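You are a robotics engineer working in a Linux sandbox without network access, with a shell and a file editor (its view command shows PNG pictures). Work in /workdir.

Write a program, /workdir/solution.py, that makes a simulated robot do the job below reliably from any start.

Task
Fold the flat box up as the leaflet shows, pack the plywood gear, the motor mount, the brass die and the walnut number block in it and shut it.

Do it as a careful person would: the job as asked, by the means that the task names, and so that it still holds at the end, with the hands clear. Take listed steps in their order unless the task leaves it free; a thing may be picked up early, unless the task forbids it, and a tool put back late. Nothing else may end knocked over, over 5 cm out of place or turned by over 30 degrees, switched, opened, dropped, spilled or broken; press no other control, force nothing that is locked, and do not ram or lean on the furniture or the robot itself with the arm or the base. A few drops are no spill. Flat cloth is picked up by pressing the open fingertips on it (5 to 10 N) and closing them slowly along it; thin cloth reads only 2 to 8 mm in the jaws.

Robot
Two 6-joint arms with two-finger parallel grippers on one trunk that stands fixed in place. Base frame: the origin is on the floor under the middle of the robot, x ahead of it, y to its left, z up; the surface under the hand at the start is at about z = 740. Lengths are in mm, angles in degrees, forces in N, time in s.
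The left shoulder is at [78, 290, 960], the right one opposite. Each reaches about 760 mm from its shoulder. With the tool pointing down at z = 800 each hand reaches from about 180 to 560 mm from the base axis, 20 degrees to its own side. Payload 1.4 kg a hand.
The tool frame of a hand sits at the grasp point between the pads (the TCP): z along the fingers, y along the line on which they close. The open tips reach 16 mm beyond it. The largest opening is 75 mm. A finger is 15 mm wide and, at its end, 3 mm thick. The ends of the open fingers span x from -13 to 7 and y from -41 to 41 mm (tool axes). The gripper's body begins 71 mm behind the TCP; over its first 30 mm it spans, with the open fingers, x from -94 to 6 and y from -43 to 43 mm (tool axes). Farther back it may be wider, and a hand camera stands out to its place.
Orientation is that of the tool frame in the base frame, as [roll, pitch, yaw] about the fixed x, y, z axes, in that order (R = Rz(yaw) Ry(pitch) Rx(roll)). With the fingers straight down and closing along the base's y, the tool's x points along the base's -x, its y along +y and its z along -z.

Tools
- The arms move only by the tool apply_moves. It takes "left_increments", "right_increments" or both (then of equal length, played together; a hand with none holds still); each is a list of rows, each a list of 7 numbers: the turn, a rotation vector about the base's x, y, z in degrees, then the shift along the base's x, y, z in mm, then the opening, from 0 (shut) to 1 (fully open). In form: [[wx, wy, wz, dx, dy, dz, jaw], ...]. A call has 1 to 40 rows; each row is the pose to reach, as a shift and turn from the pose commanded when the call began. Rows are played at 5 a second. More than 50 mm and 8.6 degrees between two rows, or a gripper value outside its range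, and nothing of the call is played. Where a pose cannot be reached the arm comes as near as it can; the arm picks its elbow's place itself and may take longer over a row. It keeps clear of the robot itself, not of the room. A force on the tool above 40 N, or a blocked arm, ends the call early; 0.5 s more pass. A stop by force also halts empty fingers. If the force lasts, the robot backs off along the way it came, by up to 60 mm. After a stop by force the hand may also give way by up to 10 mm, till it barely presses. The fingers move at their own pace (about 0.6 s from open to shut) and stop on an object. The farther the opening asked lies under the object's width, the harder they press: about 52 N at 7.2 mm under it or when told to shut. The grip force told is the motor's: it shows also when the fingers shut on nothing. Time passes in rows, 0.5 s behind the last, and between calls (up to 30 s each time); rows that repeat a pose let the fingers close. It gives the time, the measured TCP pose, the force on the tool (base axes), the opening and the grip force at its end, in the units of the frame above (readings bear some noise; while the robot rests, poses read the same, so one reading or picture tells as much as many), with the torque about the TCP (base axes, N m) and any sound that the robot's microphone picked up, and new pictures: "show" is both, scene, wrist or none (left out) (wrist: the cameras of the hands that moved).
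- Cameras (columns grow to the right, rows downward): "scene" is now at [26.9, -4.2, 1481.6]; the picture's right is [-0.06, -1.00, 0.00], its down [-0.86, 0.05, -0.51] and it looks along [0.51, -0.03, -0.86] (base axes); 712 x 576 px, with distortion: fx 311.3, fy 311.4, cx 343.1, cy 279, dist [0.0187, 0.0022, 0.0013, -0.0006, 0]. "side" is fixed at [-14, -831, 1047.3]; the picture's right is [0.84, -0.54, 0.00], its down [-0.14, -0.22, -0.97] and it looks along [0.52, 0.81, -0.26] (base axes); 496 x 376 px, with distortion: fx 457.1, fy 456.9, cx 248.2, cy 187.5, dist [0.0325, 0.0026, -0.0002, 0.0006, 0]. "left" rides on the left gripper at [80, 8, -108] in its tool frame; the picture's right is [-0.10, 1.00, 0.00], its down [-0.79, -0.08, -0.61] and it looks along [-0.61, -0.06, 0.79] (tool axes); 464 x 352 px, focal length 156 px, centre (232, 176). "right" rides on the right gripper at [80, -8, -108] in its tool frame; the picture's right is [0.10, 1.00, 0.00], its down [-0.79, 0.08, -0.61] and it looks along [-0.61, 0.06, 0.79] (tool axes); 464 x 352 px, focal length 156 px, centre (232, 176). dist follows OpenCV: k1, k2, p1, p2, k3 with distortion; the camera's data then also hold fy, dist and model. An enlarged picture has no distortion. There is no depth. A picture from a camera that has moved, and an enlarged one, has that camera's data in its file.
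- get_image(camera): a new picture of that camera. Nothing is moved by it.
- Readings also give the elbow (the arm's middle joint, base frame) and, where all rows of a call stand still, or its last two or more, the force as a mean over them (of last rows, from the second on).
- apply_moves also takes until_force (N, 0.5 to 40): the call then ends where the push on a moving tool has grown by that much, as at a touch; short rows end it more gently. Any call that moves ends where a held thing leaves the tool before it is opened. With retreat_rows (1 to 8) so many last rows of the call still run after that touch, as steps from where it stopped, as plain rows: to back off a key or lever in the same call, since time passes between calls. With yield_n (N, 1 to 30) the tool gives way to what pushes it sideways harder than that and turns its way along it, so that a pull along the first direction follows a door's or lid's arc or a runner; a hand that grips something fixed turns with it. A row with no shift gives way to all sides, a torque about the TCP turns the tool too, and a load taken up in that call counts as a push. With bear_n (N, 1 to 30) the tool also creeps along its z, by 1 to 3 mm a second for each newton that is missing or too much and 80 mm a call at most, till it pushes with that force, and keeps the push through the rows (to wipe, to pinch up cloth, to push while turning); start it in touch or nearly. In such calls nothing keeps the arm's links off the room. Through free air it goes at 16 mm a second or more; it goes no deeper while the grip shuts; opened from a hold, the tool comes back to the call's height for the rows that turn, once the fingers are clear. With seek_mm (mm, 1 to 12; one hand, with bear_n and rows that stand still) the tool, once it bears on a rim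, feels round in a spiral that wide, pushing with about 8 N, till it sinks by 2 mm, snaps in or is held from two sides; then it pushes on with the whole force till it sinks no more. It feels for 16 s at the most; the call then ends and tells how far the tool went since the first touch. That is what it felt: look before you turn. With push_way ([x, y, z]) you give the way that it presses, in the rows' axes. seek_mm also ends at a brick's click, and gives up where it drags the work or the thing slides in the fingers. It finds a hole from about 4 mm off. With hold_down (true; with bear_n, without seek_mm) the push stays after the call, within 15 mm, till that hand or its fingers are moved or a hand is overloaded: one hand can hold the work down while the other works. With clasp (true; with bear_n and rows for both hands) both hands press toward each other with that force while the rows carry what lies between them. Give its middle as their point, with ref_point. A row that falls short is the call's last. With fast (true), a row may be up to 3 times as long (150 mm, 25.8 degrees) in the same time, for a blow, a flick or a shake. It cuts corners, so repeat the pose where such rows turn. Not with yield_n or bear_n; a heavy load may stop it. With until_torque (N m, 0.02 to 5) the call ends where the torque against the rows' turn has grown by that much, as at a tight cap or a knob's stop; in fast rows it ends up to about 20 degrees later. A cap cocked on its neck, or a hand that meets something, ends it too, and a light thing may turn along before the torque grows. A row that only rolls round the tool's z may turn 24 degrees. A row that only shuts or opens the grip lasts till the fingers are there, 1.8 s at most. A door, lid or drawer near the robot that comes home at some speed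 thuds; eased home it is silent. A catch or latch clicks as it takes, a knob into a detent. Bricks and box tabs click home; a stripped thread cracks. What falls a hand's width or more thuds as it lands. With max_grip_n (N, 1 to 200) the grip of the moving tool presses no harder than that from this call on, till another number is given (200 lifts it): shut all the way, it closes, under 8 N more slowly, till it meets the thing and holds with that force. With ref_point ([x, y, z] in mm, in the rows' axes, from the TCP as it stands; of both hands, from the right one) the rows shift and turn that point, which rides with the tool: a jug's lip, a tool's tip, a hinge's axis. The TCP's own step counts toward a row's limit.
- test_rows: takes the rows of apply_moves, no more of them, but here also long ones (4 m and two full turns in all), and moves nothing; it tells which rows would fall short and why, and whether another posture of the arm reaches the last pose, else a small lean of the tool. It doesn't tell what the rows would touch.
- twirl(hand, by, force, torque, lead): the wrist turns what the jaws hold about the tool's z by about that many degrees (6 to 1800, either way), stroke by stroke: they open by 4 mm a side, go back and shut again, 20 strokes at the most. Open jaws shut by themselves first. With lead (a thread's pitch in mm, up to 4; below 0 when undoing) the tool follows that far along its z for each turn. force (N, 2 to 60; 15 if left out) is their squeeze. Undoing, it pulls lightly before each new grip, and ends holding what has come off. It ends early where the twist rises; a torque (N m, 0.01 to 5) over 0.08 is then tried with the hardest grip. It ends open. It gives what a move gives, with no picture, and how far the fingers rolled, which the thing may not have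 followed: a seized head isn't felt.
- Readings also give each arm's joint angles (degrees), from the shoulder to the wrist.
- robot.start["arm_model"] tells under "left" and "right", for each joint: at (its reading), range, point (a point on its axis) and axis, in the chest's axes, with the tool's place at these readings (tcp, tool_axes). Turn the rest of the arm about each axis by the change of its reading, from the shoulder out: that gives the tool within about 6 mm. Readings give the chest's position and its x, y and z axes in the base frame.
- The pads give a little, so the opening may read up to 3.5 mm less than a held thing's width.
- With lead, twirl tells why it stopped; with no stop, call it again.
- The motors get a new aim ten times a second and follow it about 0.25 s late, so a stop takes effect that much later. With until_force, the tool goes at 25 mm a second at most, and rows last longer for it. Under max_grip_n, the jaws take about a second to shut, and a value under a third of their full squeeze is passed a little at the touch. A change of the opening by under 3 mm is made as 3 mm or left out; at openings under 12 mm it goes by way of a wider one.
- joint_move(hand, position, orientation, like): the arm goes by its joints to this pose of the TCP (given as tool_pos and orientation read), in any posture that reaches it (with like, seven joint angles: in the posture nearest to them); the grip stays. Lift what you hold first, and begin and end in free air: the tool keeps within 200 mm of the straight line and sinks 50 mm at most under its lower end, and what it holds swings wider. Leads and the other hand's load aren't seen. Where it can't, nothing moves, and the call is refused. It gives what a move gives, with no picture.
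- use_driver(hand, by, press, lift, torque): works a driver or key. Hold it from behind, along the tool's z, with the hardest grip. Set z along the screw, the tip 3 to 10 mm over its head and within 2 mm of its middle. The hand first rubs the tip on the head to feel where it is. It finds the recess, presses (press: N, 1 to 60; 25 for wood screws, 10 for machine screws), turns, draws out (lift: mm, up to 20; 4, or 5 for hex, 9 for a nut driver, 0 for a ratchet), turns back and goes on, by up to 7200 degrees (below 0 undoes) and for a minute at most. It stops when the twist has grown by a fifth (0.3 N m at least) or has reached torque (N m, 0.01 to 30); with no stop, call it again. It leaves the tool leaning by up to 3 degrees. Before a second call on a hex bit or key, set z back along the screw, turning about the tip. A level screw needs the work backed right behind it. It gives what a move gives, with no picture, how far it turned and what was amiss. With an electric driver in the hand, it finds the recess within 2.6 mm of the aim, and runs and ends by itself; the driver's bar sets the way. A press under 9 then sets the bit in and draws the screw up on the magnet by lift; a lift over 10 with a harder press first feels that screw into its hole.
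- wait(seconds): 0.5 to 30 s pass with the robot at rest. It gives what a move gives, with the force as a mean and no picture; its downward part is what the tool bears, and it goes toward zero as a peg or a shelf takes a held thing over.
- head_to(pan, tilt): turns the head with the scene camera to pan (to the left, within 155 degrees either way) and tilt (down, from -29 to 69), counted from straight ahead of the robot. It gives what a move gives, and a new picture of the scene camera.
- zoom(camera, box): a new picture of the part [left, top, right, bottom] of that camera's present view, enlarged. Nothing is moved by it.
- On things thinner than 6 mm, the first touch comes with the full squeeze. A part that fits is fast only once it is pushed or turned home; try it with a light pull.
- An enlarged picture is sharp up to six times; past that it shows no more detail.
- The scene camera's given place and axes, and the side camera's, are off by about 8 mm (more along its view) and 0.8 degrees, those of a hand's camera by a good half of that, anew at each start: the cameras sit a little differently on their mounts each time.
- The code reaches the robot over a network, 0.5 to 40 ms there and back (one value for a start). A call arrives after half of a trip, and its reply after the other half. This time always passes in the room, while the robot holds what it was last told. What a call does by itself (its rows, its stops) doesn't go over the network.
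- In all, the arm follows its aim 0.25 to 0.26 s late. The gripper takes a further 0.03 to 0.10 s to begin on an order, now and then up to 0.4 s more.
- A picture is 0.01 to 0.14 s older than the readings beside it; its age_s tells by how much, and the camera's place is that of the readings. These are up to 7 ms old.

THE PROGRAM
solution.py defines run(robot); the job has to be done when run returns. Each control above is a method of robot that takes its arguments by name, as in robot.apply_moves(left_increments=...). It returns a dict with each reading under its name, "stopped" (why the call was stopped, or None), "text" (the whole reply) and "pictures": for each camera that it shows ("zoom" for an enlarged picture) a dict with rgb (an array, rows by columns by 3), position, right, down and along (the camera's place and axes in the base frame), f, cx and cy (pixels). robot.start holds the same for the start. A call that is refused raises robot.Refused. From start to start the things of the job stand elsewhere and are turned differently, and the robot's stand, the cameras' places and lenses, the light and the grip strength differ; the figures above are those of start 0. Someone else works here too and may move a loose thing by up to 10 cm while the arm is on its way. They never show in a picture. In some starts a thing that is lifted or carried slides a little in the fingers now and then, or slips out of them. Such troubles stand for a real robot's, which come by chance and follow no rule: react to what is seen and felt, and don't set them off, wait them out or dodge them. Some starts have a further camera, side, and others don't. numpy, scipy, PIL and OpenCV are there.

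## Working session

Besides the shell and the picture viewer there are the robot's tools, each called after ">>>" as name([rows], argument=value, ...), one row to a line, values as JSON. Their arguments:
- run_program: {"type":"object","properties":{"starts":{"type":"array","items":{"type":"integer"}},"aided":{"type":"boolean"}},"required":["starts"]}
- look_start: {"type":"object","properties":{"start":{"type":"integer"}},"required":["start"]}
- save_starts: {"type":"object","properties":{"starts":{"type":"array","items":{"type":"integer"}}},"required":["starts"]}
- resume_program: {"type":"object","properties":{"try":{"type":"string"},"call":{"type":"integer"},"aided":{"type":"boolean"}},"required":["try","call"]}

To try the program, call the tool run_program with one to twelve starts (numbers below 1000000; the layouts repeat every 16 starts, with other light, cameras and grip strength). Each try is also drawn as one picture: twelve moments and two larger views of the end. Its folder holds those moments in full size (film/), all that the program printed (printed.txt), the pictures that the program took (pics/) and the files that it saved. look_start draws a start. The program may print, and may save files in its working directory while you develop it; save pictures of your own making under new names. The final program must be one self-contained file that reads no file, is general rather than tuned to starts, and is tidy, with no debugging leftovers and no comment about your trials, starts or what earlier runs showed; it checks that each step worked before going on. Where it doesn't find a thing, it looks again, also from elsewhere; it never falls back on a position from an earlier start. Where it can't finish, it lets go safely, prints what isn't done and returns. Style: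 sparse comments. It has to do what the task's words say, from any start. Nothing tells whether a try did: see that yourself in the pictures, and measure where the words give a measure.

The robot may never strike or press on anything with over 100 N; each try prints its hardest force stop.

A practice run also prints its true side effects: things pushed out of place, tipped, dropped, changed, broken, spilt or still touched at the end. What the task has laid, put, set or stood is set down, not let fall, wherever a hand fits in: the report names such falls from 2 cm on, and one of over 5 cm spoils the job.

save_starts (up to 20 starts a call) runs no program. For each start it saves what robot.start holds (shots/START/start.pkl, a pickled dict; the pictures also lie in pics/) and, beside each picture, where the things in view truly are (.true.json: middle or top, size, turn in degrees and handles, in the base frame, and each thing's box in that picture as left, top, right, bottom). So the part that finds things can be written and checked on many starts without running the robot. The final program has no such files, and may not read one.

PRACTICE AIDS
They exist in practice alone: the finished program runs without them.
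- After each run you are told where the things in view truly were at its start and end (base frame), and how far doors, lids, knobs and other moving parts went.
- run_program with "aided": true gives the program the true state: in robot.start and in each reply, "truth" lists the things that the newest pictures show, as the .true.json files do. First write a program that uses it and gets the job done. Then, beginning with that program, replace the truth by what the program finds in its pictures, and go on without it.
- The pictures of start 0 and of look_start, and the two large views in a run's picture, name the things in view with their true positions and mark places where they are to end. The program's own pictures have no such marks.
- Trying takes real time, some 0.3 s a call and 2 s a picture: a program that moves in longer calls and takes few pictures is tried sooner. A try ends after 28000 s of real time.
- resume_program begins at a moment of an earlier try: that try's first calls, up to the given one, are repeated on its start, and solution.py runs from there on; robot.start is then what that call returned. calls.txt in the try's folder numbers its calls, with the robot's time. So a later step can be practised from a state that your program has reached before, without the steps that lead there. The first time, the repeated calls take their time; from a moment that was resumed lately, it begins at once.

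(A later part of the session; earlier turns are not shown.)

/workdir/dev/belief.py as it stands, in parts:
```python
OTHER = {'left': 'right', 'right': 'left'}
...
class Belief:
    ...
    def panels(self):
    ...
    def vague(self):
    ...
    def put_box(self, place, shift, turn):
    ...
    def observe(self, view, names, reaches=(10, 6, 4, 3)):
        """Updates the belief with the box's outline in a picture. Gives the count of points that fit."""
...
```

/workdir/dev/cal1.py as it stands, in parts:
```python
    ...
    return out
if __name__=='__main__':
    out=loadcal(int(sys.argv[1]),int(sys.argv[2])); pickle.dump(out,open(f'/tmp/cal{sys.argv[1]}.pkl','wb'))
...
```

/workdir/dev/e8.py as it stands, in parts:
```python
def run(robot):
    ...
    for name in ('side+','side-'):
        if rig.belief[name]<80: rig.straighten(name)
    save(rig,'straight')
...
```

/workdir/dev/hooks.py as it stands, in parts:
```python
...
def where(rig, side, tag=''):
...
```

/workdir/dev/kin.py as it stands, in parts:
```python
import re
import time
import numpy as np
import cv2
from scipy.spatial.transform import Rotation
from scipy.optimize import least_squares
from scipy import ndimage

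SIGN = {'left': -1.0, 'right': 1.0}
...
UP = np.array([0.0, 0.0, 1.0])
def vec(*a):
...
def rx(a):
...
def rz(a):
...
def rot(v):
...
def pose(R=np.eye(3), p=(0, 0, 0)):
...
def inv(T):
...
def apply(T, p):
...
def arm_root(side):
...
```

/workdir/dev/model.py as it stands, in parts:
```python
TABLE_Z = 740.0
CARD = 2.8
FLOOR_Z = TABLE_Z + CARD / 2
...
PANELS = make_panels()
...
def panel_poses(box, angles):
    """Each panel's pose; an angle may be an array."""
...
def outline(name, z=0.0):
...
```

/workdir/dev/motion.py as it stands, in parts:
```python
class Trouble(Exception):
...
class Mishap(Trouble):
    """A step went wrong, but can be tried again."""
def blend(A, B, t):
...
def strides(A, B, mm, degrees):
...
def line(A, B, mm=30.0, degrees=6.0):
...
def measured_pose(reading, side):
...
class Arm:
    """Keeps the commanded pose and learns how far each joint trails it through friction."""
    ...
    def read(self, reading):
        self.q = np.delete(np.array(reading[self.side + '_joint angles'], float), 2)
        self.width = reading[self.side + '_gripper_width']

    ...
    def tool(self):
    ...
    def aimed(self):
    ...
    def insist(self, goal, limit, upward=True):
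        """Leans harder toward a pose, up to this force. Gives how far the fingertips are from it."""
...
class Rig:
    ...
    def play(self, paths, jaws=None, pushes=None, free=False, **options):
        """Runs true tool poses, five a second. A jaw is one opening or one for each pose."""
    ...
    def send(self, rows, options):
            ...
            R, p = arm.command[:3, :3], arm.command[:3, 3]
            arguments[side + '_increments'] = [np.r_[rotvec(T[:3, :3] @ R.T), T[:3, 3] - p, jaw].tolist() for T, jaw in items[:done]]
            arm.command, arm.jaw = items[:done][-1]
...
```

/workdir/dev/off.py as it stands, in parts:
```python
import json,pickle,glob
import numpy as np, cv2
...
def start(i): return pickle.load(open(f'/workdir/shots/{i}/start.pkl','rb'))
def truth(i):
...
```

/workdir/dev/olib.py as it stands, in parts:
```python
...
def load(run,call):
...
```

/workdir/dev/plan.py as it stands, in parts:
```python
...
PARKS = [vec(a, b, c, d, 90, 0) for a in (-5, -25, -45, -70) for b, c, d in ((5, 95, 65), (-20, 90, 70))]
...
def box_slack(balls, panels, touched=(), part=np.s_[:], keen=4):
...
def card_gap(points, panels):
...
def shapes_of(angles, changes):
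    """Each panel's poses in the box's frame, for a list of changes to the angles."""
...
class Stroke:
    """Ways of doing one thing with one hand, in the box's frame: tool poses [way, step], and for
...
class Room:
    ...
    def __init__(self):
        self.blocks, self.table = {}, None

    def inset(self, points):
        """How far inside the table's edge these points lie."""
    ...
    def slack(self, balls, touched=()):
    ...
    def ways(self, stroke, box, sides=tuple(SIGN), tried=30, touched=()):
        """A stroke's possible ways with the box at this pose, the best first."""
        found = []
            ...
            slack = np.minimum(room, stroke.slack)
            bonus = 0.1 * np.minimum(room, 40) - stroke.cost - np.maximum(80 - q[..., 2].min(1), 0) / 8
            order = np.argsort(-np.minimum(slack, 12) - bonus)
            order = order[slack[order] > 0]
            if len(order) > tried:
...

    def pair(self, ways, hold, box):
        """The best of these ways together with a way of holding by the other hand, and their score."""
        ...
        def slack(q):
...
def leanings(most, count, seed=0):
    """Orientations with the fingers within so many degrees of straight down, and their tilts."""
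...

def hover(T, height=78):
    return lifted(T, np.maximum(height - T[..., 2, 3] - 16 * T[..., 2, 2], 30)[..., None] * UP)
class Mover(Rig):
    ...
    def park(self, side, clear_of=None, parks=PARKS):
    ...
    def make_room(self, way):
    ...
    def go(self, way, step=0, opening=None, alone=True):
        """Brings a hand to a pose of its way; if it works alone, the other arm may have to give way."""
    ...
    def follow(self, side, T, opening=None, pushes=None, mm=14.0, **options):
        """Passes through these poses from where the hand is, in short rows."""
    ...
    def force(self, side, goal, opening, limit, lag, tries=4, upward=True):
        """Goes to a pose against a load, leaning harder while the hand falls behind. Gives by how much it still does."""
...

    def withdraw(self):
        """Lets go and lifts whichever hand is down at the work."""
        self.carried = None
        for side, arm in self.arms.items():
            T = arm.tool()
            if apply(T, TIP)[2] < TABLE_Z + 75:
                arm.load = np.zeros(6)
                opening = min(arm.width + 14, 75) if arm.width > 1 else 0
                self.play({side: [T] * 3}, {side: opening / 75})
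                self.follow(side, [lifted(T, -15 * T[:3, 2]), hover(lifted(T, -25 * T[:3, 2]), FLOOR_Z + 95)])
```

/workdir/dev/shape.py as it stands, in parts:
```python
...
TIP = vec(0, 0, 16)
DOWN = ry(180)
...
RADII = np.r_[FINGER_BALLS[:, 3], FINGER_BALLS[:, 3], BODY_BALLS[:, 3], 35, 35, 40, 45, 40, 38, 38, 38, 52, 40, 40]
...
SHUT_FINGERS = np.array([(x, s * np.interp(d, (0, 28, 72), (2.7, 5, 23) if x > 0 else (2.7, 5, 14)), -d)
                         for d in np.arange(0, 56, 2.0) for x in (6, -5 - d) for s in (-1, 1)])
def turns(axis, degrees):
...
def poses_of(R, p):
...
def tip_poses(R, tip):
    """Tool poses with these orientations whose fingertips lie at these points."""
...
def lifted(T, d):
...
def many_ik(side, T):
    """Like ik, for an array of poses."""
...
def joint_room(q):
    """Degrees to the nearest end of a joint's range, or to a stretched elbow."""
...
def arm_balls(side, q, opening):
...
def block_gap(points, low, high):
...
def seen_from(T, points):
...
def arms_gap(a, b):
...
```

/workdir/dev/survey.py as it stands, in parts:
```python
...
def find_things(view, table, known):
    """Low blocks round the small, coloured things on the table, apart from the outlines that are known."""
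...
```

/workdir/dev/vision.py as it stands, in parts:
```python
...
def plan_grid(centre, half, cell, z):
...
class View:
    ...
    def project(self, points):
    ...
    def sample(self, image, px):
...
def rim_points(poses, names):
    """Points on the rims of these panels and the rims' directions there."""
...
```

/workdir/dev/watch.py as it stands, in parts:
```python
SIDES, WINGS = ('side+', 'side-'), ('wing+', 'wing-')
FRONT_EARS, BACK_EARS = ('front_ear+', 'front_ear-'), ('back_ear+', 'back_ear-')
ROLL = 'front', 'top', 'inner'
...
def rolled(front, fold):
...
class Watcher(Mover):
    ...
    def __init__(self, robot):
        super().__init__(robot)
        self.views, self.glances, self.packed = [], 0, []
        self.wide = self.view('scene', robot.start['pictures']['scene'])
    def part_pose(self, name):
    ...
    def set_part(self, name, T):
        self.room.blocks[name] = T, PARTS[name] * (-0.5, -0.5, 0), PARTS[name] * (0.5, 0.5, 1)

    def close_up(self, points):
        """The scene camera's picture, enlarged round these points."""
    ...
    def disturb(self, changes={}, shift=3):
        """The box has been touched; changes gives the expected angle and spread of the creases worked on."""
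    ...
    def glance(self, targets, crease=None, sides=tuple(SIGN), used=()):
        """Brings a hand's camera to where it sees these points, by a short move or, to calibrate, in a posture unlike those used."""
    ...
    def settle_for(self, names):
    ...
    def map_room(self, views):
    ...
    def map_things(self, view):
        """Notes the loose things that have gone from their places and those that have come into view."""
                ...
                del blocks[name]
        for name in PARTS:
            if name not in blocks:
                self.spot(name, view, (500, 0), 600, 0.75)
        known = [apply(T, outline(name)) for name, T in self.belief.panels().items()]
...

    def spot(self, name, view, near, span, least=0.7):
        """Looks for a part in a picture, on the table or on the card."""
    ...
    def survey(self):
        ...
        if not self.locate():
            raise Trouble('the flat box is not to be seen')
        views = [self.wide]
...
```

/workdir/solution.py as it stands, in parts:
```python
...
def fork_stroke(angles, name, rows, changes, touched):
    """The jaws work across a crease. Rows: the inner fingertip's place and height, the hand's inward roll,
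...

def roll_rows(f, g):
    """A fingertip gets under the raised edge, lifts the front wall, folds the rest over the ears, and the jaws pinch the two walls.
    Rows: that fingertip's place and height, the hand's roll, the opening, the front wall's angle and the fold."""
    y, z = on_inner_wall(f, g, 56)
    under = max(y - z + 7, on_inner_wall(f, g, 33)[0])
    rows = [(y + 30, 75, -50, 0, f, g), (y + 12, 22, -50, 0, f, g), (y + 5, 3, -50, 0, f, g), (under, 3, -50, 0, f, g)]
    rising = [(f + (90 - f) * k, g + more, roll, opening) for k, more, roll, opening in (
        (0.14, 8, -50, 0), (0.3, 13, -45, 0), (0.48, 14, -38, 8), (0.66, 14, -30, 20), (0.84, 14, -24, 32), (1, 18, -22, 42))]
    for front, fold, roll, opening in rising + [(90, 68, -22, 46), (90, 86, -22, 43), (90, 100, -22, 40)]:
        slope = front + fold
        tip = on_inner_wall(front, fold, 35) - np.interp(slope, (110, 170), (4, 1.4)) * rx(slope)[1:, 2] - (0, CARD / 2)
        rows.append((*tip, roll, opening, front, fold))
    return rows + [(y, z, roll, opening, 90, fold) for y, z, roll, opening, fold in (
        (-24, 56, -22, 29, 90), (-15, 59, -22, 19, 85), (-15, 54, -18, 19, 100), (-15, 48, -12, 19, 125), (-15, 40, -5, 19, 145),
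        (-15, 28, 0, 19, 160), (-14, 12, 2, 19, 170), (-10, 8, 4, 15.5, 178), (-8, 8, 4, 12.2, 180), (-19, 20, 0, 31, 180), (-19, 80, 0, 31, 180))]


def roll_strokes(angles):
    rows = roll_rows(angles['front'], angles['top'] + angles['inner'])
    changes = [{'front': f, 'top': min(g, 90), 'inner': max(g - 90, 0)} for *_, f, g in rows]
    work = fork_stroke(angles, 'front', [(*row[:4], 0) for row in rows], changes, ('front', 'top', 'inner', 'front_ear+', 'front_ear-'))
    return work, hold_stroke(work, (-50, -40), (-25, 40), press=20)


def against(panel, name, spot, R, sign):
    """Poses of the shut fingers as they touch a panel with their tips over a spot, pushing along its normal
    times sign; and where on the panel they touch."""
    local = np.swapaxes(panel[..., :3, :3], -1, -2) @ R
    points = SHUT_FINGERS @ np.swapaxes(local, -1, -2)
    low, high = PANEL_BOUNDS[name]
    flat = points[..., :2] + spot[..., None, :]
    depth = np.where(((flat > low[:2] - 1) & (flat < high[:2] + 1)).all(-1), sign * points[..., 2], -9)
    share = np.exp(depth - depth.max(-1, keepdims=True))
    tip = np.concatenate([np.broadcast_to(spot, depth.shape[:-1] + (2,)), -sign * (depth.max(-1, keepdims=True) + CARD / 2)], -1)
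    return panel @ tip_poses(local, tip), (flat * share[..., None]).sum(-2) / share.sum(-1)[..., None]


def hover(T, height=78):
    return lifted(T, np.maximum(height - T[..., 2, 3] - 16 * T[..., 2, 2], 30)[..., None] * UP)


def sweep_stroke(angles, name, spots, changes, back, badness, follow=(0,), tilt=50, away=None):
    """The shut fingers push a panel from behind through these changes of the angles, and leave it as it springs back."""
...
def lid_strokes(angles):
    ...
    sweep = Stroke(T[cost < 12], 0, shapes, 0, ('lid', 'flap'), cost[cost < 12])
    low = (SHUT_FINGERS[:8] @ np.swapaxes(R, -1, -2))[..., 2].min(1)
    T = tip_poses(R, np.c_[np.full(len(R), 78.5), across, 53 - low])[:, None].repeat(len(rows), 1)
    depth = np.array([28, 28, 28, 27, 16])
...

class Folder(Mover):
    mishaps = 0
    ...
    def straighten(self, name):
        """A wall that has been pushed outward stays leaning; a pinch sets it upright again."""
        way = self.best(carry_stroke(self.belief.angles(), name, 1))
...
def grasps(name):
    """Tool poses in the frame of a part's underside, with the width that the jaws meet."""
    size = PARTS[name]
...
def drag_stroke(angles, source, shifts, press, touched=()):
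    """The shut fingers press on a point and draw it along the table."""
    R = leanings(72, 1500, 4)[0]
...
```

```bash
cd /workdir/dev; python3 - <<'E'
s=open('fold.py').read()
a=s.index('def roll_rows('); b=s.index('def against(')
s=s[:a]+'''def roll_rows(f, g):
    """A fingertip gets under the raised edge, lifts the front wall, folds the rest over the ears, and the jaws pinch the two walls.
    Rows: that fingertip's place and height, the hand's roll, the opening, the front wall's angle and the fold."""
    def behind(front, fold, distance, roll, opening, off=0):
        tip = on_inner_wall(front, fold, distance) - (np.interp(front + fold, (110, 170), (4, 1.4)) + off) * rx(front + fold)[1:, 2]
        return tip[0], tip[1] - CARD / 2, roll, opening, front, fold

    over = [(90, 68, 37, -14, 48), (90, 86, 38, -10, 50), (90, 102, 39, -6, 50), (90, 118, 39, -2, 46), (90, 134, 39, 1, 39),
            (90, 150, 40, 3, 30), (90, 165, 41, 3, 20), (90, 180, 42, 2, 9)]
    if g > 55:
        rows = [behind(f, g, 37, -14, 60, off) for off in (40, 18, 6)]
        return rows + [behind(f + (90 - f) * k, g, 37, -12, 60 - 8 * k) for k in (0.3, 0.6, 0.85)] + [
            behind(*row) for row in over if row[1] > min(g, 140)]
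    y, z = on_inner_wall(f, g, 56)
    rows = [(y + 30, 75, -50, 0, f, g), (y + 12, 22, -50, 0, f, g), (y + 5, 3, -50, 0, f, g),
            (max(y - z + 7, on_inner_wall(f, g, 33)[0]), 3, -50, 0, f, g)]
    rising = [(f + (90 - f) * k, g + more, 35, roll, opening) for k, more, roll, opening in (
        (0.14, 8, -50, 0), (0.3, 13, -45, 0), (0.48, 14, -38, 8), (0.66, 14, -30, 20), (0.84, 14, -24, 32), (1, 18, -18, 42))]
    return rows + [behind(*row) for row in rising + over]


def roll_strokes(angles):
    """One hand rolls the wall while the other pins the base; that one then presses on the wall's top."""
    rows = roll_rows(angles['front'], angles['top'] + angles['inner'])
    changes = [{'front': f, 'top': min(g, 90), 'inner': max(g - 90, 0)} for *_, f, g in rows]
    work = fork_stroke(angles, 'front', [(*row[:4], 0) for row in rows], changes, ROLL + FRONT_EARS)
    R = leanings(35, 2500, 3)[0]
    R = R[np.abs(R[:, 1, 1]) > 0.75]
    spots = np.c_[np.full(len(R), 75.5), np.resize((-64, -56, -46, 46, 56, 64), len(R)), 56 - lowest_tip(R)]
    T = tip_poses(R, spots)
    press = Stroke(np.stack([lifted(T, 25 * UP), T], 1), 0, shapes_of(angles, changes[-1:]), [0, 25], ROLL + FRONT_EARS, 25 * (1 + R[:, 2, 2]))
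    return work, hold_stroke(work, (-50, -40), (-25, 40), press=20), press


def lowest_tip(R):
    return (SHUT_FINGERS[:8] @ np.swapaxes(R, -1, -2))[..., 2].min(1)


'''+s[b:]
a=s.index('def hover('); b=s.index('def sweep_stroke(')
s=s[:a]+s[b:]
s=s.replace('''    low = (SHUT_FINGERS[:8] @ np.swapaxes(R, -1, -2))[..., 2].min(1)
    T = tip_poses(R, np.c_[np.full(len(R), 78.5), across, 53 - low])''','''    T = tip_poses(R, np.c_[np.full(len(R), 78.5), across, 53 - lowest_tip(R)])''')
a=s.index('class Folder(')
open('strokes.py','w').write(s[:a].rstrip('\n')+'\n')
E
cat > fold.py <<'E'


def is_latched(angles):
    return angles['front'] > 82 and angles['top'] + angles['inner'] > 165


def is_shut(angles):
    return angles['back'] > 85 and angles['back'] + angles['lid'] > 176


def next_steps(angles, tries):
    """What may be done next, in the leaflet's order. A fold that has been tried often may stand a little less upright."""
    def short(kind, names, least, free=1):
        return [(kind, name) for name in names if angles[name] < least - 2.5 * max(tries[kind, name] - free, 0)]

    def raising(names, least):
        return short('prise', names, 30, 3) + [step for step in short('bend', names, least) if not short('prise', step[1:], 30, 3)]

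    if not is_latched(angles):
        lip = angles['front'] * 1.9 + angles['top'] + angles['inner'] * 0.9
        folded = max(angles[name] for name in FRONT_EARS) > 30
        return (raising(SIDES, 70) or [('prise', 'top')] * bool(lip < (14 if folded else 17.5) - max(tries['prise', 'top'] - 2, 0))
                or short('straighten', SIDES, 74) or short('sweep', BACK_EARS + FRONT_EARS, 78)
                or short('straighten', SIDES, 81) or [('roll', 'front')])
    if angles['back'] < 27:
        flat = angles['back'] + angles['lid'] < 11
        return (flat and (raising(['flap'], 60) or raising(WINGS, 80)) or short('sweep', BACK_EARS, 79)
                or [('lift' if flat else 'sweep', 'back')])
    return []


def outcome(step, angles):
    """The angles to expect after a step, and how far off they may be."""
    kind, name = step
    if step == ('prise', 'top'):
        return {'front': (angles['front'], 2.5), 'top': (angles['top'] + 6, 7), 'inner': (angles['inner'] + 2, 7)}
    if kind == 'prise':
        return {name: (angles[name] + 12, 10)}
    if name in SIDES + WINGS + ('flap',):
        return {name: (83, 8)}
    if 'ear' in name:
        return {name: (87, 10), PANELS[name][0]: (angles[PANELS[name][0]], 5)}
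    return {('roll', 'front'): {'front': (89, 15), 'top': (78, 28), 'inner': (101, 28)},
            ('lift', 'back'): {'back': (18, 7), 'lid': (1, 4.5), 'flap': (angles['flap'], 8)},
            ('sweep', 'back'): {'back': (38, 10), 'lid': (angles['lid'], 5)},
            ('shut', 'lid'): {'back': (90, 16), 'lid': (91, 22)}}[step]


def strokes_for(step, angles):
    """The strokes that do a step, for one hand or both; the later ones are second best."""
    kind, name = step
    if kind == 'prise':
        return ([prise_stroke(angles, name, most)] for most in (46, 40, 34))
    if kind == 'bend':
        return ([bend_stroke(angles, name, most)] for most in (52, 49, 45, 40)[:4 if name == 'flap' else 2])
    if kind == 'straighten':
        return [[carry_stroke(angles, name, 1)]]
    if kind == 'lift':
        return (lift_strokes(angles, roll) for roll in (35, 27, 20))
    if 'ear' in name:
        return [ear_strokes(angles, name)]
    return [{'roll': roll_strokes, 'sweep': back_strokes, 'shut': lid_strokes}[kind](angles)]


def coming_steps(angles, tries):
    """The steps that are left, each with its strokes, if all goes well."""
    steps, angles = [], dict(angles)
    while not is_shut(angles):
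        step = (next_steps(angles, tries) or [('shut', 'lid')])[0]
        steps.append((step, list(strokes_for(step, angles))))
        angles.update({name: angle for name, (angle, _) in outcome(step, angles).items()})
        if step[0] == 'prise':
            angles[step[1]] = 20 if step[1] == 'top' else 35
    return steps


class Folder(Watcher):
    def __init__(self, robot):
        super().__init__(robot)
        self.tries = Counter()

    def with_presses(self, ways, press, box):
        """Those ways of rolling whose pinch can slide along the wall far enough to let the other hand press on it."""
        presses, kept = self.room.ways(press, box, sorted({OTHER[way.side] for way in ways}), 120), []
        for way in ways:
            others, best = [p for p in presses if p.side != way.side], 0
            for v in (-49, 49) if others else ():
                aside = lifted(way.T[-1], (-0.5, v - apply(way.T[-1], TIP)[1], 3))
                q = many_ik(way.side, box @ aside)
                balls = arm_balls(way.side, q, 13)
                if joint_room(q) > 4 and min(self.room.slack(balls), box_slack(seen_from(box, balls), press.shapes, ROLL + FRONT_EARS)) > 0:
                    gaps = arms_gap(np.array([p.balls[-1] for p in others]), balls)
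                    merits = (gaps > 14) * (30 + np.minimum(gaps, 26) / 2 + np.array([p.score for p in others]) / 2)
                    if merits.max() > best:
                        best, way.aside, way.press = merits.max(), aside, others[merits.argmax()]
            if best:
                way.score += best - 45
                kept.append(way)
        return sorted(kept, key=lambda way: -way.score)

    def plan(self, choices, box):
        """The best ways for any of these strokes with the box at this pose, and their score; or None."""
        best = None
        for rank, strokes in enumerate(choices):
            ways = self.room.ways(strokes[0], box)
            if len(strokes) > 2:
                ways = self.with_presses(ways, strokes[2], box)
            found = ways and (self.room.pair(ways, strokes[1], box) if strokes[1:] else (ways[0].score, ways[0]))
            if found and (not best or found[0] - 4 * rank > best[0]):
                best = found[0] - 4 * rank, *found[1:]
            if best and best[0] > 8 - 4 * rank:
                break
        return best

    def arrive(self, way, alone=True):
        """Brings a hand to a way's first pose and gives the way's poses as the box is seen from there."""
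        if alone:
            self.make_room(way)
        planned = self.belief.panels()
        self.go(way, alone=alone)
        self.look(way.side)
        shift = rim_points(self.belief.panels(), PANELS)[0] - rim_points(planned, PANELS)[0]
        if np.linalg.norm(shift, axis=-1).max() > 16:
            raise Mishap('the box is not as it was')
        return self.belief.box() @ way.T

    def pin(self, way, holder):
        self.follow(holder.side, self.arrive(holder)[:4], 0, holder.pushes[:4])
        return self.arrive(way, False)

    def unpin(self, holder):
        T = self.arms[holder.side].aimed()
        self.follow(holder.side, [T, hover(T, FLOOR_Z + 90)], 0)

    def prise(self, way):
        side, T, opening, pushes = way.side, self.arrive(way), way.opening, way.pushes
        self.follow(side, T[:6], opening[:6], pushes[:6], max_grip_n=200)
        self.play({side: T[6:-5]}, {side: (opening[6] - 14) / 75}, {side: pushes[6:-5]}, max_grip_n=16)
        self.follow(side, T[-5:], opening[-5:], pushes[-5:], max_grip_n=200)

    def bend(self, way):
        T = self.arrive(way)
        self.follow(way.side, T[:-4], way.opening[:-4], way.pushes[:-4], max_grip_n=200)
        self.robot.wait(seconds=8)
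        self.follow(way.side, T[-4:], way.opening[-4:], way.pushes[-4:])

    def straighten(self, way):
        """A wall that has been pushed outward stays leaning; a pinch sets it upright again."""
        self.follow(way.side, self.arrive(way), way.opening, max_grip_n=200)

    def sweep(self, way, holder, seconds=5, mm=14):
        T = self.pin(way, holder)
        self.follow(way.side, T[:-3], way.opening[:-3], mm=mm, max_grip_n=200)
        self.robot.wait(seconds=seconds)
        self.follow(way.side, T[-3:], way.opening[-3:], mm=mm)
        self.unpin(holder)

    def lift(self, way, holder):
        self.sweep(way, holder, 2, 20)

    def roll(self, way, holder):
        side, arm, T = way.side, self.arms[way.side], self.pin(way, holder)
        self.follow(side, T[:3], way.opening[:3], max_grip_n=200)
        self.clicks = 0
        for i in range(3, len(T)):
            if self.force(side, T[i], way.opening[i], 18, 6, 3, i < len(T) - 5) > 25:
                raise Mishap('the front wall does not roll over')
        arm.load[:] = 0
        aside = self.belief.box() @ way.aside
        self.follow(side, [T[-1], T[-1], aside, aside], 13)
        self.follow(side, [aside] * 3, 9.5)
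        self.unpin(holder)
        self.disturb({name: (angle, 3) for name, angle in rolled(90, 178).items()})
        if self.clicks < 2:
            self.press_home(way.press)
        self.follow(side, [aside, aside, hover(aside, FLOOR_Z + 90)], 25)

    def press_home(self, way):
        arm = self.arms[way.side]
        self.go(way, alone=False)
        self.look(way.side)
        T = self.belief.box() @ way.T
        self.follow(way.side, T[[1, 1]], 0)
        arm.most_lean = 10
        for push in (10, 17, 21, 24, 27, 30):
            if self.clicks < 2:
                self.follow(way.side, T[[1, 1, 1]], 0, -push * UP)
        arm.most_lean = Arm.most_lean
        self.follow(way.side, [T[1], lifted(T[1], 45 * UP)], 0)

    def shut(self, way, holder):
        side, T = way.side, self.pin(way, holder)
        H = self.belief.box() @ holder.T
        self.follow(side, T[:10], 0)
        self.force(side, T[10], 0, 8, 2.5)
        self.follow(holder.side, H[10:14], 0, mm=8)
        self.force(holder.side, H[13], 0, 8, 2.5)
        for i in (14, 15, 16):
            self.play({side: [blend(T[i - 1], T[i], 0.5), T[i]], holder.side: [blend(H[i - 1], H[i], 0.5), H[i]]})
            self.arms[side].insist(T[i], 10)
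        self.arms[holder.side].load[:] = 0
        self.follow(holder.side, H[17:19], 0)
        self.force(side, T[18], 0, 14, 3)
        self.follow(side, [T[19]] * 3, 0, -8 * UP)
        self.robot.wait(seconds=8)
        self.arms[side].load[:] = 0
        self.follow(side, T[19:], 0)

    def carry(self, way, goal):
        side, T = way.side, self.arrive(way)
        self.follow(side, T[[0, 1, 2, 2, 2]], way.opening[[0, 1, 2, 2, 2]], max_grip_n=200)
        self.play({side: [B @ way.T[2] for B in line(self.belief.box(), goal, 12, 3) + [goal]]})
        self.belief.put_box((*goal[:2, 3], np.degrees(np.arctan2(goal[1, 0], goal[0, 0]))), 5, 2)
        self.follow(side, goal @ way.T[[7, 7, 8]], way.opening[7])

    def attempt(self, action, changes, way, *more):
        """Does something to the box and looks what has come of it."""
        try:
            action(way, *more)
        except Mishap:
            self.withdraw()
            changes = {name: ((angle + self.belief[name]) / 2, spread + abs(angle - self.belief[name]) / 3)
                       for name, (angle, spread) in changes.items()}
        self.disturb(changes)
        self.measure(way.side)

    def take(self, steps):
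        """Does one of these steps, if the hands can get at it where the box lies."""
        self.check_things()
        for step in sorted(steps, key=lambda step: step[0] != 'bend'):
            if self.tries[step] >= 8:
                raise Trouble('the %s does not come right' % step[1].replace('_', ' ').strip('+-'))
            self.room.doubt = max(self.tries[step] - 2 * (step[0] == 'prise'), 0)
            found = self.plan(strokes_for(step, self.belief.angles()), self.belief.box())
            self.room.doubt = 0
            if found:
                self.tries[step] += 1
                self.attempt(getattr(self, step[0]), outcome(step, self.belief.angles()), *found[1:])
                return True
        return False
E
cat > pack.py <<'E'


# Room for the parts in the box's frame, clear of the ears, the wings and the flap.
CELLS = [(u, v) for u in (-38, 22) for v in (-36, 36)]
PACKING_LOW, PACKING_HIGH = vec(-75, -77, -99), vec(60, 77, 99)


def grasps(name):
    """Tool poses in the frame of a part's underside, with the width that the jaws meet."""
    size = PARTS[name]
    yaws = np.arange(0, 360, 20 if size[0] == size[1] else 90)
    yaw, pitch = (a.ravel() for a in np.meshgrid(yaws, (0, -12, 12, -24, 24, -35, 35, -45, 45)))
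    T = tip_poses(turns(2, yaw) @ turns(1, pitch) @ DOWN, np.outer(10 + 3 * np.abs(np.sin(np.radians(pitch))), UP))
    return T @ pose(p=(0, 0, 7)), np.where(yaw % 180 == 0, size[1], size[0]), np.abs(pitch) / 5


def transfer_stroke(angles, name, source, targets, cost, width, chosen):
    """Takes a part from one pose to any of some others, all in the box's frame, by some of its grasps."""
    G, _, costs = (a[chosen] for a in grasps(name))
    pick = np.tile(source @ G, (len(targets), 1, 1))
    place = lifted(targets[:, None] @ G, 0.5 * UP).reshape(-1, 4, 4)
    T = np.stack([hover(pick, 75), pick, hover(place, 90), hover(place, 30), place], 1)
    return Stroke(T, [min(width + 22, 75)] * 2 + [width + 10] * 3, shapes_of(angles, [{}]), 0, ('base',), (cost[:, None] + costs + width / 20).ravel())


def drag_stroke(angles, source, shifts):
    """The shut fingers press on a point and draw it along the table."""
    R = leanings(72, 1500, 4)[0]
    shift = shifts[np.arange(len(R)) % len(shifts)]
    T = tip_poses(R, source - lowest_tip(R)[:, None] * UP - 0.25 * shift)
    end = lifted(T, shift)
    T = np.stack([lifted(T, 50 * UP), lifted(T, 5 * UP), T, T, end, end, lifted(end, 50 * UP)], 1)
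    return Stroke(T, 0, shapes_of(angles, [{}]), [0, 0, 0, 6, 6, 0, 0], (), 5 * (1 + R[:, 2, 2]))


def part_rim(name):
    half = PARTS[name] / 2
    if half[0] == half[1]:
        return turns(2, np.arange(0, 360, 30))[:, :, 0] * half[0]
    return half * np.array([(x, y, 0) for x in (-1, 0, 1) for y in (-1, 0, 1)])


def arm_reach(points):
    return np.min([np.linalg.norm((points - arm_root(side))[..., :2], axis=-1) for side in SIGN], 0)


class Packer(Folder):
    def is_packed(self, name):
        return name in self.room.blocks and block_gap(
            apply(inv(self.belief.box()) @ self.part_pose(name), part_rim(name)), PACKING_LOW, PACKING_HIGH).max() < 0

    def transfer_way(self, name, places, cost):
        """The best way of putting a part at any of these places, turned as suits the hand."""
        box, widths = self.belief.box(), grasps(name)[1]
        yaws = np.arange(0, 360, 90 if PARTS[name][0] > PARTS[name][1] else 45)
        targets = poses_of(box[:3, :3] @ turns(2, yaws), np.asarray(places, float)[:, None]).reshape(-1, 4, 4)
        ways = []
        for width in set(widths):
            stroke = transfer_stroke(self.belief.angles(), name, inv(box) @ self.part_pose(name), inv(box) @ targets,
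                                     np.repeat(cost, len(yaws)), width, widths == width)
            ways += self.room.ways(stroke, box, tried=60, touched=(name,))
        return max(ways, key=lambda way: way.score, default=None)

    def close_in(self, name, way):
        """Brings the hand over a part and gives how the part is seen to lie from there, compared with what was thought."""
        self.make_room(way)
        self.go(way)
        thought = self.part_pose(name)
        if not (self.spot(name, self.picture(way.side), thought[:3, 3], 30, 0.6)
                or self.spot(name, self.close_up(thought[:3, 3] + vec(120, 120, 0) * [[1], [-1]]), thought[:3, 3], 110)):
            del self.room.blocks[name]
            raise Mishap('the %s is not where it was' % name)
        seen = min((self.part_pose(name) @ pose(rz(a)) for a in (0, 180)), key=lambda T: strides(T, thought, 1, 1))
        if strides(seen, thought, 10, 10) > 1:
            raise Mishap('the %s has been moved' % name)
        return seen @ inv(thought)

    def transfer(self, name, way, packing):
        side, arm, box = way.side, self.arms[way.side], self.belief.box()
        width, grasp = way.opening[-1] - 10, inv(self.part_pose(name)) @ box @ way.T[1]
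        T = self.close_in(name, way) @ box @ way.T
        self.follow(side, T[[0, 1, 1]], way.opening[0], max_grip_n=200)
        self.play({side: [T[1]] * 5}, {side: 0})
        del self.room.blocks[name]
        self.carried = name
        holding = lambda: width - 8 < arm.width < width + 4
        if not holding():
            raise Mishap('the %s is not in the jaws' % name)
        self.follow(side, T[0])
        self.go(way, 2, 0)
        if packing:
            self.look(side)
        T = (self.belief.box() if packing else box) @ way.T
        self.follow(side, T[[3, 4, 4]], mm=12)
        if not holding():
            raise Mishap('the %s has slipped' % name)
        self.carried = None
        self.set_part(name, lifted(T[4] @ inv(grasp), -0.5 * UP))
        self.play({side: [T[4]] * 4}, {side: way.opening[4] / 75})
        self.follow(side, T[[3, 2]])
        self.spot(name, self.picture(side), self.part_pose(name)[:3, 3], 25)

    def drag_way(self, name):
        """A way of drawing a part that is too far off toward the robot."""
        box, T = self.belief.box(), self.part_pose(name)
        shifts = turns(2, np.arange(0, 360, 12))[:, :, 0] * (PARTS[name][1] / 2 + 3)
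        rims = apply(T, part_rim(name)) + 9 * UP + 1.3 * shifts[:, None]
        free = np.minimum(self.room.gap(rims, (name,)), card_gap(rims, self.belief.panels())).min(1) > 5
        gain = (arm_reach(T[:3, 3]) - arm_reach(T[:3, 3] + shifts)) * free * (self.room.inset(rims).min(1) > 5)
        if gain.max() > 5:
            stroke = drag_stroke(self.belief.angles(), apply(inv(box) @ T, PARTS[name] * UP), shifts[gain > 0.85 * gain.max()] @ box[:3, :3])
            return next(iter(self.room.ways(stroke, box, touched=(name,))), None)

    def drag(self, name, way):
        T = self.belief.box() @ way.T
        T = self.close_in(name, way) @ T
        self.follow(way.side, T, 0, way.pushes, mm=8)
        place = self.part_pose(name)[:3, 3]
        del self.room.blocks[name]
        self.spot(name, self.picture(way.side), place, 40, 0.6)

    def handle(self, action, name, way, *more):
        self.tries['handle', name] += 1
        if self.tries['handle', name] > 16:
            raise Trouble('the %s can not be brought to its place' % name)
        try:
            action(name, way, *more)
        except Mishap:
            self.withdraw()
            self.disturb()
            self.measure(way.side)

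    def seek(self):
        """Looks for the parts that are missing, with the arms in other places each time."""
        for turn in range(8):
            self.check_things()
            for name in PARTS:
                for near in (self.belief.box()[:3, 3], self.last_seen.get(name, vec(600, 0, TABLE_Z))):
                    if name not in self.room.blocks and turn:
                        self.spot(name, self.close_up(near + vec(170, 170, 0) * [[1], [-1]]), near, 220)
            missing = [name for name in PARTS if name not in self.room.blocks]
            if not missing:
                return
            side = self.glance(apply(inv(self.belief.box()), self.last_seen.get(missing[0], vec(550, 100, TABLE_Z))) * (turn % 4 > 1)) if turn % 2 else None
            if side:
                self.spot(missing[0], self.picture(side), self.arms[side].tool()[:3, 3], 250)
            else:
                for side in SIGN:
                    self.park(side, parks=np.roll(PARKS[::-1], -turn, 0))
        raise Trouble('the %s is not to be seen' % missing[0])

    def pack(self):
        while True:
            self.seek()
            box = self.belief.box()
            left = sorted((name for name in PARTS if not self.is_packed(name)), key=lambda name: arm_reach(self.part_pose(name)[:3, 3]))
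            if not left:
                return
            places = apply(box, [(u + du, v + dv, CARD / 2) for u, v in CELLS for du, dv in ((0, 0), (-4, 0), (4, 0), (0, -6), (0, 6))])
            for name in left:
                room = self.room.gap(places + 5 * UP, (name,)) - PARTS[name][0] / 2
                cost = np.tile((0, 1, 1, 1, 1), 4) + np.maximum(6 - room, 0)
                way = room.max() > 0 and self.transfer_way(name, places[room > 0], cost[room > 0])
                if way:
                    self.handle(self.transfer, name, way, True)
                    break
            else:
                name, way = next(((name, way) for name in left if (way := self.drag_way(name))), (None, None))
                if not way:
                    raise Trouble('the %s can not be reached' % left[0])
                self.handle(self.drag, name, way)

    def carry_way(self, goal):
        box, angles = self.belief.box(), self.belief.angles()
        path = np.array([blend(box, goal, t) for t in (0, 0, 0, 0.25, 0.5, 0.75, 1, 1, 1)])
        rims = rim_points(panel_poses(path[2:7], angles), PANELS)[0][:, ::2]
        gaps = self.room.gap(rims).min(1)
        if gaps[1:].min() < min(gaps[0] - 2, 10):
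            return None
        strokes = [carry_stroke(angles, name, roll) for name in SIDES if angles[name] > 55 for roll in (-10, 5)]
        return max((way for stroke in strokes for way in self.room.ways(stroke, path)), key=lambda way: way.score, default=None)

    def places_for_box(self):
        """Poses in front of the robot at which the box's base is on the table and the blank clear of everything, the likely ones first."""
        x, y, heading = (a.ravel() for a in np.meshgrid(np.arange(320, 500, 20), np.arange(-240, 120, 20), np.arange(50, 111, 6)))
        boxes = poses_of(turns(2, heading), np.c_[x, y, 0 * x + FLOOR_Z])
        corners = outline('base') @ np.swapaxes(boxes[:, :3, :3], 1, 2) + boxes[:, None, :3, 3]
        gap = self.room.gap(rim_points(panel_poses(boxes, self.belief.angles()), PANELS)[0][:, ::4]).min(1)
        inset = self.room.inset(corners).min(1)
        cost = np.hypot(np.hypot((x - 400) / 35, (y + 70) / 70), (heading - 82) / 12) + np.maximum(70 - gap, 0) / 30 + np.maximum(25 - inset, 0) / 20
        return [boxes[i] for i in np.argsort(cost) if gap[i] > 15 and inset[i] > -5]

    def best_places(self):
        """Poses for the box, with the ways of carrying it there and of as many coming steps as can be done there."""
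        coming, found, hard = coming_steps(self.belief.angles(), self.tries), [], []
        here = self.belief.box()
        for count, box in enumerate([here] + self.places_for_box()[:240]):
            most = max([len(plans) for _, _, plans, _ in found], default=1)
            if any(i < most and not self.plan(coming[i][1], box) for i in hard):
                continue
            carry = box is here or self.carry_way(box)
            plans = list(takewhile(bool, (self.plan(choices, box) for _, choices in coming))) if carry else []
            if carry and len(plans) < len(coming):
                hard = [len(plans)] + [i for i in hard if i != len(plans)]
            if plans:
                scores = [min(plan[0] / (len(plan) - 1), 8) for plan in plans]
                found.append((10 * len(plans) + min(scores) + np.mean(scores) + 2 * (box is here), box, plans, carry))
            if sum(len(plans) == len(coming) for _, _, plans, _ in found) >= 5:
                break
        return sorted(found, key=lambda item: -item[0])

    def room_left(self, points, goal, ways):
        """How far points just above the table are from the box on its way to a goal, and from the hands on theirs."""
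        box, angles = self.belief.box(), self.belief.angles()
        gaps = [card_gap(points, panel_poses(blend(box, goal, t), angles)) for t in np.linspace(0, 1, 6)]
        balls = np.concatenate([np.dstack([way.balls, np.broadcast_to(RADII, way.balls.shape[:2])]).reshape(-1, 4) for way in ways])
        balls = balls[balls[:, 2] - balls[:, 3] < TABLE_Z + 30]
        hands = np.linalg.norm(points[..., None, :2] - balls[:, :2], axis=-1) - balls[:, 3]
        return np.minimum(np.min(gaps, 0), hands.min(-1, initial=999))

    def clearing_way(self, goal, ways):
        """The next part that has to be set aside before the box goes to a goal, and a way of doing that."""
        names = [name for name in PARTS if name in self.room.blocks
                 and self.room_left(apply(self.part_pose(name), part_rim(name)) + 3 * UP, goal, ways).min() < 12]
        if not names:
            return None, None
        spots = plan_grid((450, 0), (280, 700), 14, TABLE_Z).reshape(-1, 3)
        spots = spots[(self.room.inset(spots) > 45) & (arm_reach(spots) < 660) & (spots[:, 0] > 230)]
        spare = self.room_left(spots + 3 * UP, goal, ways) - 50
        for name in names:
            room = np.minimum(spare, self.room.gap(spots + 5 * UP, (name,)) - 52)
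            cost = np.linalg.norm(spots - self.part_pose(name)[:3, 3], axis=1) / 60 + np.maximum(25 - room, 0) / 6
            cost += np.maximum(arm_reach(spots) - 590, 0) / 15
            order = [i for i in np.argsort(cost) if room[i] > 0]
            order = order[:6] + order[6:150:12]
            way = order and self.transfer_way(name, spots[order], cost[order])
            if way:
                return name, way
        return names[0], None

    def relocate(self):
        """Sets aside the parts that are in the way and slides the box to where the hands can get at all of it."""
        self.tries['relocate'] += 1
        if self.tries['relocate'] > 10:
            raise Trouble('there is no place where the hands can get at the box')
        if self.wanted:
            self.seek()
        parts = {name: self.room.blocks.pop(name) for name in PARTS if name in self.room.blocks}
        places = self.best_places()
        self.room.blocks.update(parts)
        for _, goal, plans, carry in places[:6]:
            ways = [way for plan in plans for way in plan[1:]] + [carry] * (carry is not True)
            name, way = self.clearing_way(goal, ways)
            while way:
                self.handle(self.transfer, name, way, False)
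                self.seek()
                name, way = self.clearing_way(goal, ways)
            if not name and carry is True:
                return
            way = not name and self.carry_way(goal)
            if way:
                return self.attempt(self.carry, {side: (self.belief[side], 5) for side in SIDES if self.belief[side] > 55}, way, goal)

    def fold_up(self):
        while steps := next_steps(self.belief.angles(), self.tries):
            placed = self.tries['relocate'] or any(name in SIDES and kind != 'straighten' for kind, name in steps)
            if not (placed and self.take(steps)):
                self.relocate()

    def close(self):
        self.wanted = ()
        for name in PARTS:
            self.room.blocks.pop(name)
        while not is_shut(self.belief.angles()):
            if not self.take([('shut', 'lid')]):
                self.relocate()
E
cat > main.py <<'E'


def run(robot):
    worker = Packer(robot)
    stages = [(worker.survey, 'the box is not folded'), (worker.fold_up, 'the box is not folded'),
              (worker.pack, 'the parts are not all packed'), (worker.close, 'the box is not shut')]
    for stage, undone in stages:
        try:
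            stage()
        except (Trouble, robot.Refused) as trouble:
            print('Not done: %s, because %s.' % (undone, trouble))
            break
    worker.leave()
E
python3 - <<'E'
s=open('/workdir/dev/kin.py').read()
s=s.replace("import re\nimport time\n","import re\nfrom collections import Counter\nfrom itertools import takewhile\n\n").replace("from scipy.optimize import least_squares\n","")
open('/workdir/dev/kin.py','w').write(s)
s=open('/workdir/dev/watch.py').read()
s=s.replace("self.views, self.glances, self.packed = [], 0, []","self.views, self.glances, self.wanted, self.last_seen = [], 0, tuple(PARTS), {}")
s=s.replace('''PARTS[name] * (0.5, 0.5, 1)
''','''PARTS[name] * (0.5, 0.5, 1)
        self.last_seen[name] = T[:3, 3]
''')
s=s.replace('''        for name in PARTS:
            if name not in blocks:
                self.spot''','''        for name in self.wanted:
            if name not in blocks:
                self.spot''')
s=s.replace('''    def spot(self''','''    def check_things(self):
        self.wide = self.picture('scene')
        self.map_things(self.wide)

    def spot(self''')
open('/workdir/dev/watch.py','w').write(s)
s=open('/workdir/dev/plan.py').read()
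s=s.replace("        self.blocks, self.table = {}, None\n","        self.blocks, self.table = {}, None\n        self.doubt, self.chance = 0, np.random.default_rng(5)\n")
s=s.replace('''        """A stroke's possible ways with the box at this pose, the best first."""''','''        """A stroke's possible ways with the box at this pose, the best first; with doubt, less surely so."""''')
s=s.replace("np.maximum(80 - q[..., 2].min(1), 0) / 8\n","np.maximum(80 - q[..., 2].min(1), 0) / 8\n            bonus += self.chance.uniform(-1.5, 1.5, len(q)) * self.doubt\n")
a=s.index('    def withdraw(')
s=s[:a]+'''    def withdraw(self):
        """Lets go and lifts whichever hand is down at the work. A part that is still held is set down first."""
        for side, arm in self.arms.items():
            arm.load, arm.most_lean = np.zeros(6), Arm.most_lean
            for _ in range(3):
                try:
                    self.let_go(side)
                    break
                except Mishap:
                    continue
        self.carried = None

    def let_go(self, side):
        arm = self.arms[side]
        if self.carried and self.carried[0] == side and arm.width > 20:
            back, self.carried = self.carried[1], None
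            high = max(arm.tool()[2, 3], back[2, 3] + 75 * (strides(arm.tool(), back, 15, 30) > 1))
            self.follow(side, [lifted(T, (high - T[2, 3]) * UP) for T in (arm.tool(), back)] + [back], 0)
        T = arm.tool()
        if apply(T, TIP)[2] < TABLE_Z + 75:
            self.play({side: [T] * 3}, {side: min(arm.width + 14, 75) / 75 * (arm.width > 1)}, max_grip_n=200)
            self.follow(side, [lifted(T, -12 * T[:3, 2]), hover(lifted(T, -16 * T[:3, 2]), FLOOR_Z + 95)])

    def leave(self):
        self.withdraw()
        for side in SIGN:
            try:
                self.park(side)
            except Mishap:
                self.withdraw()
'''
open('/workdir/dev/plan.py','w').write(s)
s=open('/workdir/dev/pack.py').read()
s=s.replace("        self.carried = name\n","        self.carried = side, T[1]\n")
open('/workdir/dev/pack.py','w').write(s)
E
echo "kin shape model vision survey belief motion plan watch strokes fold pack" > modules.txt
sed -i 's/^import json,pickle,glob/import json,pickle,glob,time,os/' off.py
cat > dry.py <<'E'
"""Dry run of the planning with a kinematic stand-in for the robot."""
from lib import *
import sys, traceback
exec(open('/workdir/dev/main.py').read())
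class Fake:
    Refused=KeyError
    def __init__(s,i):
        s.start=start(i); s.T={a:measured_pose(s.start,a) for a in SIGN}; s.w={a:75. for a in SIGN}; s.t=0; s.calls=0; s.hold=None
    def reply(s):
        r={'stopped':None,'text':'click click' if 0 else ''}
        for a in SIGN:
            q=many_ik(a,s.T[a]); r[a+'_joint angles']=np.insert(q,2,0); r[a+'_gripper_width']=s.w[a]
        return r
    def apply_moves(s,**k):
        s.calls+=1; n=0
        for a in SIGN:
            rows=k.get(a+'_increments')
            if rows: r=np.array(rows[-1]); s.T[a]=pose(rot(r[:3])@s.T[a][:3,:3],s.T[a][:3,3]+r[3:6]); s.w[a]=max(75*r[6],s.hold or 0); n=len(rows)
        s.t+=n/5+0.5
        return s.reply()
    def wait(s,seconds): s.t+=seconds
Arm.expected_lag=lambda self,q,way:np.zeros(6); Arm.learn=lambda *a:None
class Dry(Packer):
    def look(s,*c): s.robot.t+=0.3
    def picture(s,n): return None
    def check_things(s): pass
    def spot(s,name,*a):
        if name not in s.room.blocks: s.set_part(name,s.moved)
        return True
    def fit(s,*a): return True
    def measure(s,side): s.settle_for(s.belief.vague())
    def take(s,steps):
        t=time.time(); before=Counter(s.tries); ok=super().take(steps); st=list(s.tries-before)
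        if VERB or not ok: print('  ',st or ('none of',steps),'%.0fs'%(time.time()-t),round(s.robot.t),flush=True)
        return ok
    def plan(s,c,box):
        s.lastplan=super().plan(c,box); return s.lastplan
    def attempt(s,action,changes,way,*more):
        if action.__name__=='carry': print('   carry',way.side,'%.0f'%way.score,more[0][:2,3].round(),round(np.degrees(np.arctan2(more[0][1,0],more[0][0,0]))),flush=True)
        else: s.notes.append('%s%s%.0f'%(action.__name__[:2],way.side[0].upper(),s.lastplan[0]))
        if action.__name__=='prise':
            n=list(changes)[-1]; changes={'top':(20,5)} if n=='inner' else {n:(35,5)}
        super().attempt(action,changes,way,*more)
    def withdraw(s):
        e=sys.exc_info()[1]
        if e: print('   MISHAP',e,[f.name for f in traceback.extract_tb(e.__traceback__)][1:],flush=True)
        super().withdraw()
    def transfer(s,name,way,packing):
        s.robot.hold=way.opening[-1]-11; a=s.part_pose(name)[:2,3]
        try: super().transfer(name,way,packing)
        finally: s.robot.hold=None
        if not packing: print('   aside',name,way.side,'%.0f'%way.score,a.round(),s.part_pose(name)[:2,3].round(),flush=True)
        else: s.notes.append('pk%s%.0f'%(way.side[0].upper(),way.score))
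    def drag(s,name,way):
        T=s.belief.box()@way.T; s.moved=lifted(s.part_pose(name),0.8*(T[4]-T[3])[:3,3]); super().drag(name,way); s.notes.append('dr%s%.0f'%(way.side[0].upper(),way.score))
    def seek(s):
        for n in PARTS:
            if n not in s.room.blocks: s.set_part(n,pose(p=s.last_seen[n]))
    def best_places(s):
        t=time.time(); r=super().best_places(); print('   places %.0fs'%(time.time()-t),[(round(a),len(p)) for a,b,p,c in r[:4]],flush=True); return r
def setup(i):
    w=Dry(Fake(i)); w.notes=[]; tr=truth(i); b=w.belief; b.x[:56]=0
    b.put_box((*tr['flat box']['centre'][:2],tr['flat box']['yaw']-90),0.1,0.1)
    b.observe(w.wide,PANELS,(20,10,6,4,3)); w.wanted=(); w.map_room([w.wide]); w.wanted=tuple(PARTS)
    for n in list(w.room.blocks):
        if n.startswith('thing') and w.room.blocks[n][0][1,3]>-350: del w.room.blocks[n]
    known={0:(640,270,40),6:(610,230,60),13:(640,230,50),11:(330,470,0)}
    for n,t in tr.items():
        if n in PARTS: w.set_part(n,pose(rz(t['yaw']*(PARTS[n][0]!=PARTS[n][1])),(*t['centre'][:2],TABLE_Z)))
    c=tr.get('carriage')
    if c: c=(*c['centre'][:2],c['yaw'])
    else:
        th=[t for t in find_things(w.wide,w.room.table,[]) if max(t[2][:2])>40 and t[0][1,3]>0 and w.wide.sample(w.wide.hue,w.wide.project(apply(t[0],[(14,0,28),(0,14,28)]))).max()>0.12]
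        c=(*th[0][0][:2,3],np.degrees(np.arctan2(th[0][0][1,0],th[0][0][0,0]))+90*(th[0][2][1]>th[0][2][0])) if th else known.get(i)
    if c: w.room.blocks['thing']=pose(rz(c[2]),(*c[:2],TABLE_Z)),vec(-52,-22,0),vec(52,22,32)
    return w
VERB=0
if __name__=='__main__':
    VERB='v' in sys.argv
    for i in [int(a) for a in sys.argv[1:] if a.isdigit()]:
        t0=time.time(); w=setup(i); print('==',i,w.belief['box'].round(),list(w.room.blocks),flush=True)
        try:
            for side in ('left','right'): w.notes.append(str(w.park(side,parks=PARKS[::-1])))
            w.fold_up(); w.pack(); w.close(); w.leave()
        except Exception: print(traceback.format_exc()[-600:])
        print('  ',' '.join(w.notes)); print('   robot %.0f s, %d calls, cpu %.0f s'%(w.robot.t,w.robot.calls,time.time()-t0),flush=True)
E
export OMP_NUM_THREADS=1 OPENBLAS_NUM_THREADS=1; timeout 500 python3 dry.py 14 v
```

```text
== 14 [ 325. -154.   33.] ['wall 0', 'wall 1', 'wall 3', 'leaflet', 'plywood gear', 'motor mount', 'brass die', 'walnut number block', 'thing']
   [('prise', 'side+')] 1s 23
   [('bend', 'side+')] 1s 41
   [('prise', 'side-')] 0s 51
   [('bend', 'side-')] 0s 69
   places 31s [(158, 15), (156, 15), (156, 15), (151, 15)]
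   aside motor mount right -0 [558. -33.] [ 618. -126.]
   aside brass die right -2 [504.  60.] [ 562. -196.]
   carry right 16 [400. -60.] 80
   [('prise', 'top')] 1s 125
   [('sweep', 'back_ear+')] 2s 147
   [('sweep', 'back_ear-')] 2s 169
   [('sweep', 'front_ear+')] 2s 194
   [('sweep', 'front_ear-')] 3s 214
   [('roll', 'front')] 2s 255
   [('prise', 'flap')] 0s 266
   [('bend', 'flap')] 0s 284
   [('prise', 'wing+')] 0s 296
   [('bend', 'wing+')] 0s 314
   [('prise', 'wing-')] 0s 324
   [('bend', 'wing-')] 0s 342
   [('lift', 'back')] 1s 362
   [('sweep', 'back')] 3s 390
Traceback (most recent call last):
  File "/workdir/dev/dry.py", line 84, in <module>
    w.fold_up(); w.pack(); w.close(); w.leave()
                 ~~~~~~^^
  File "pack.py", line 171, in pack
    self.handle(self.drag, name, way)
    ~~~~~~~~~~~^^^^^^^^^^^^^^^^^^^^^^
  File "pack.py", line 125, in handle
    raise Trouble('the %s can not be brought to its place' % name)
lib.Trouble: the walnut number block can not be brought to its place

   True True prR15 beR4 prR16 beR14 prL1 swR31 swR28 swL31 swL22 roL16 prR16 beR14 prR14 beR1 prR16 beR13 liR22 swR21 pkR6 drR15 drR15 drR15 drR15 pkR-1 drL7 pkL-13 drR8 drR10 drR12 drR13 drR14 drR14 drR15 drR15 drR15 drR15 drR15 drR15 drR15 drR16 drR16 drR15
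   robot 624 s, 199 calls, cpu 258 s
```

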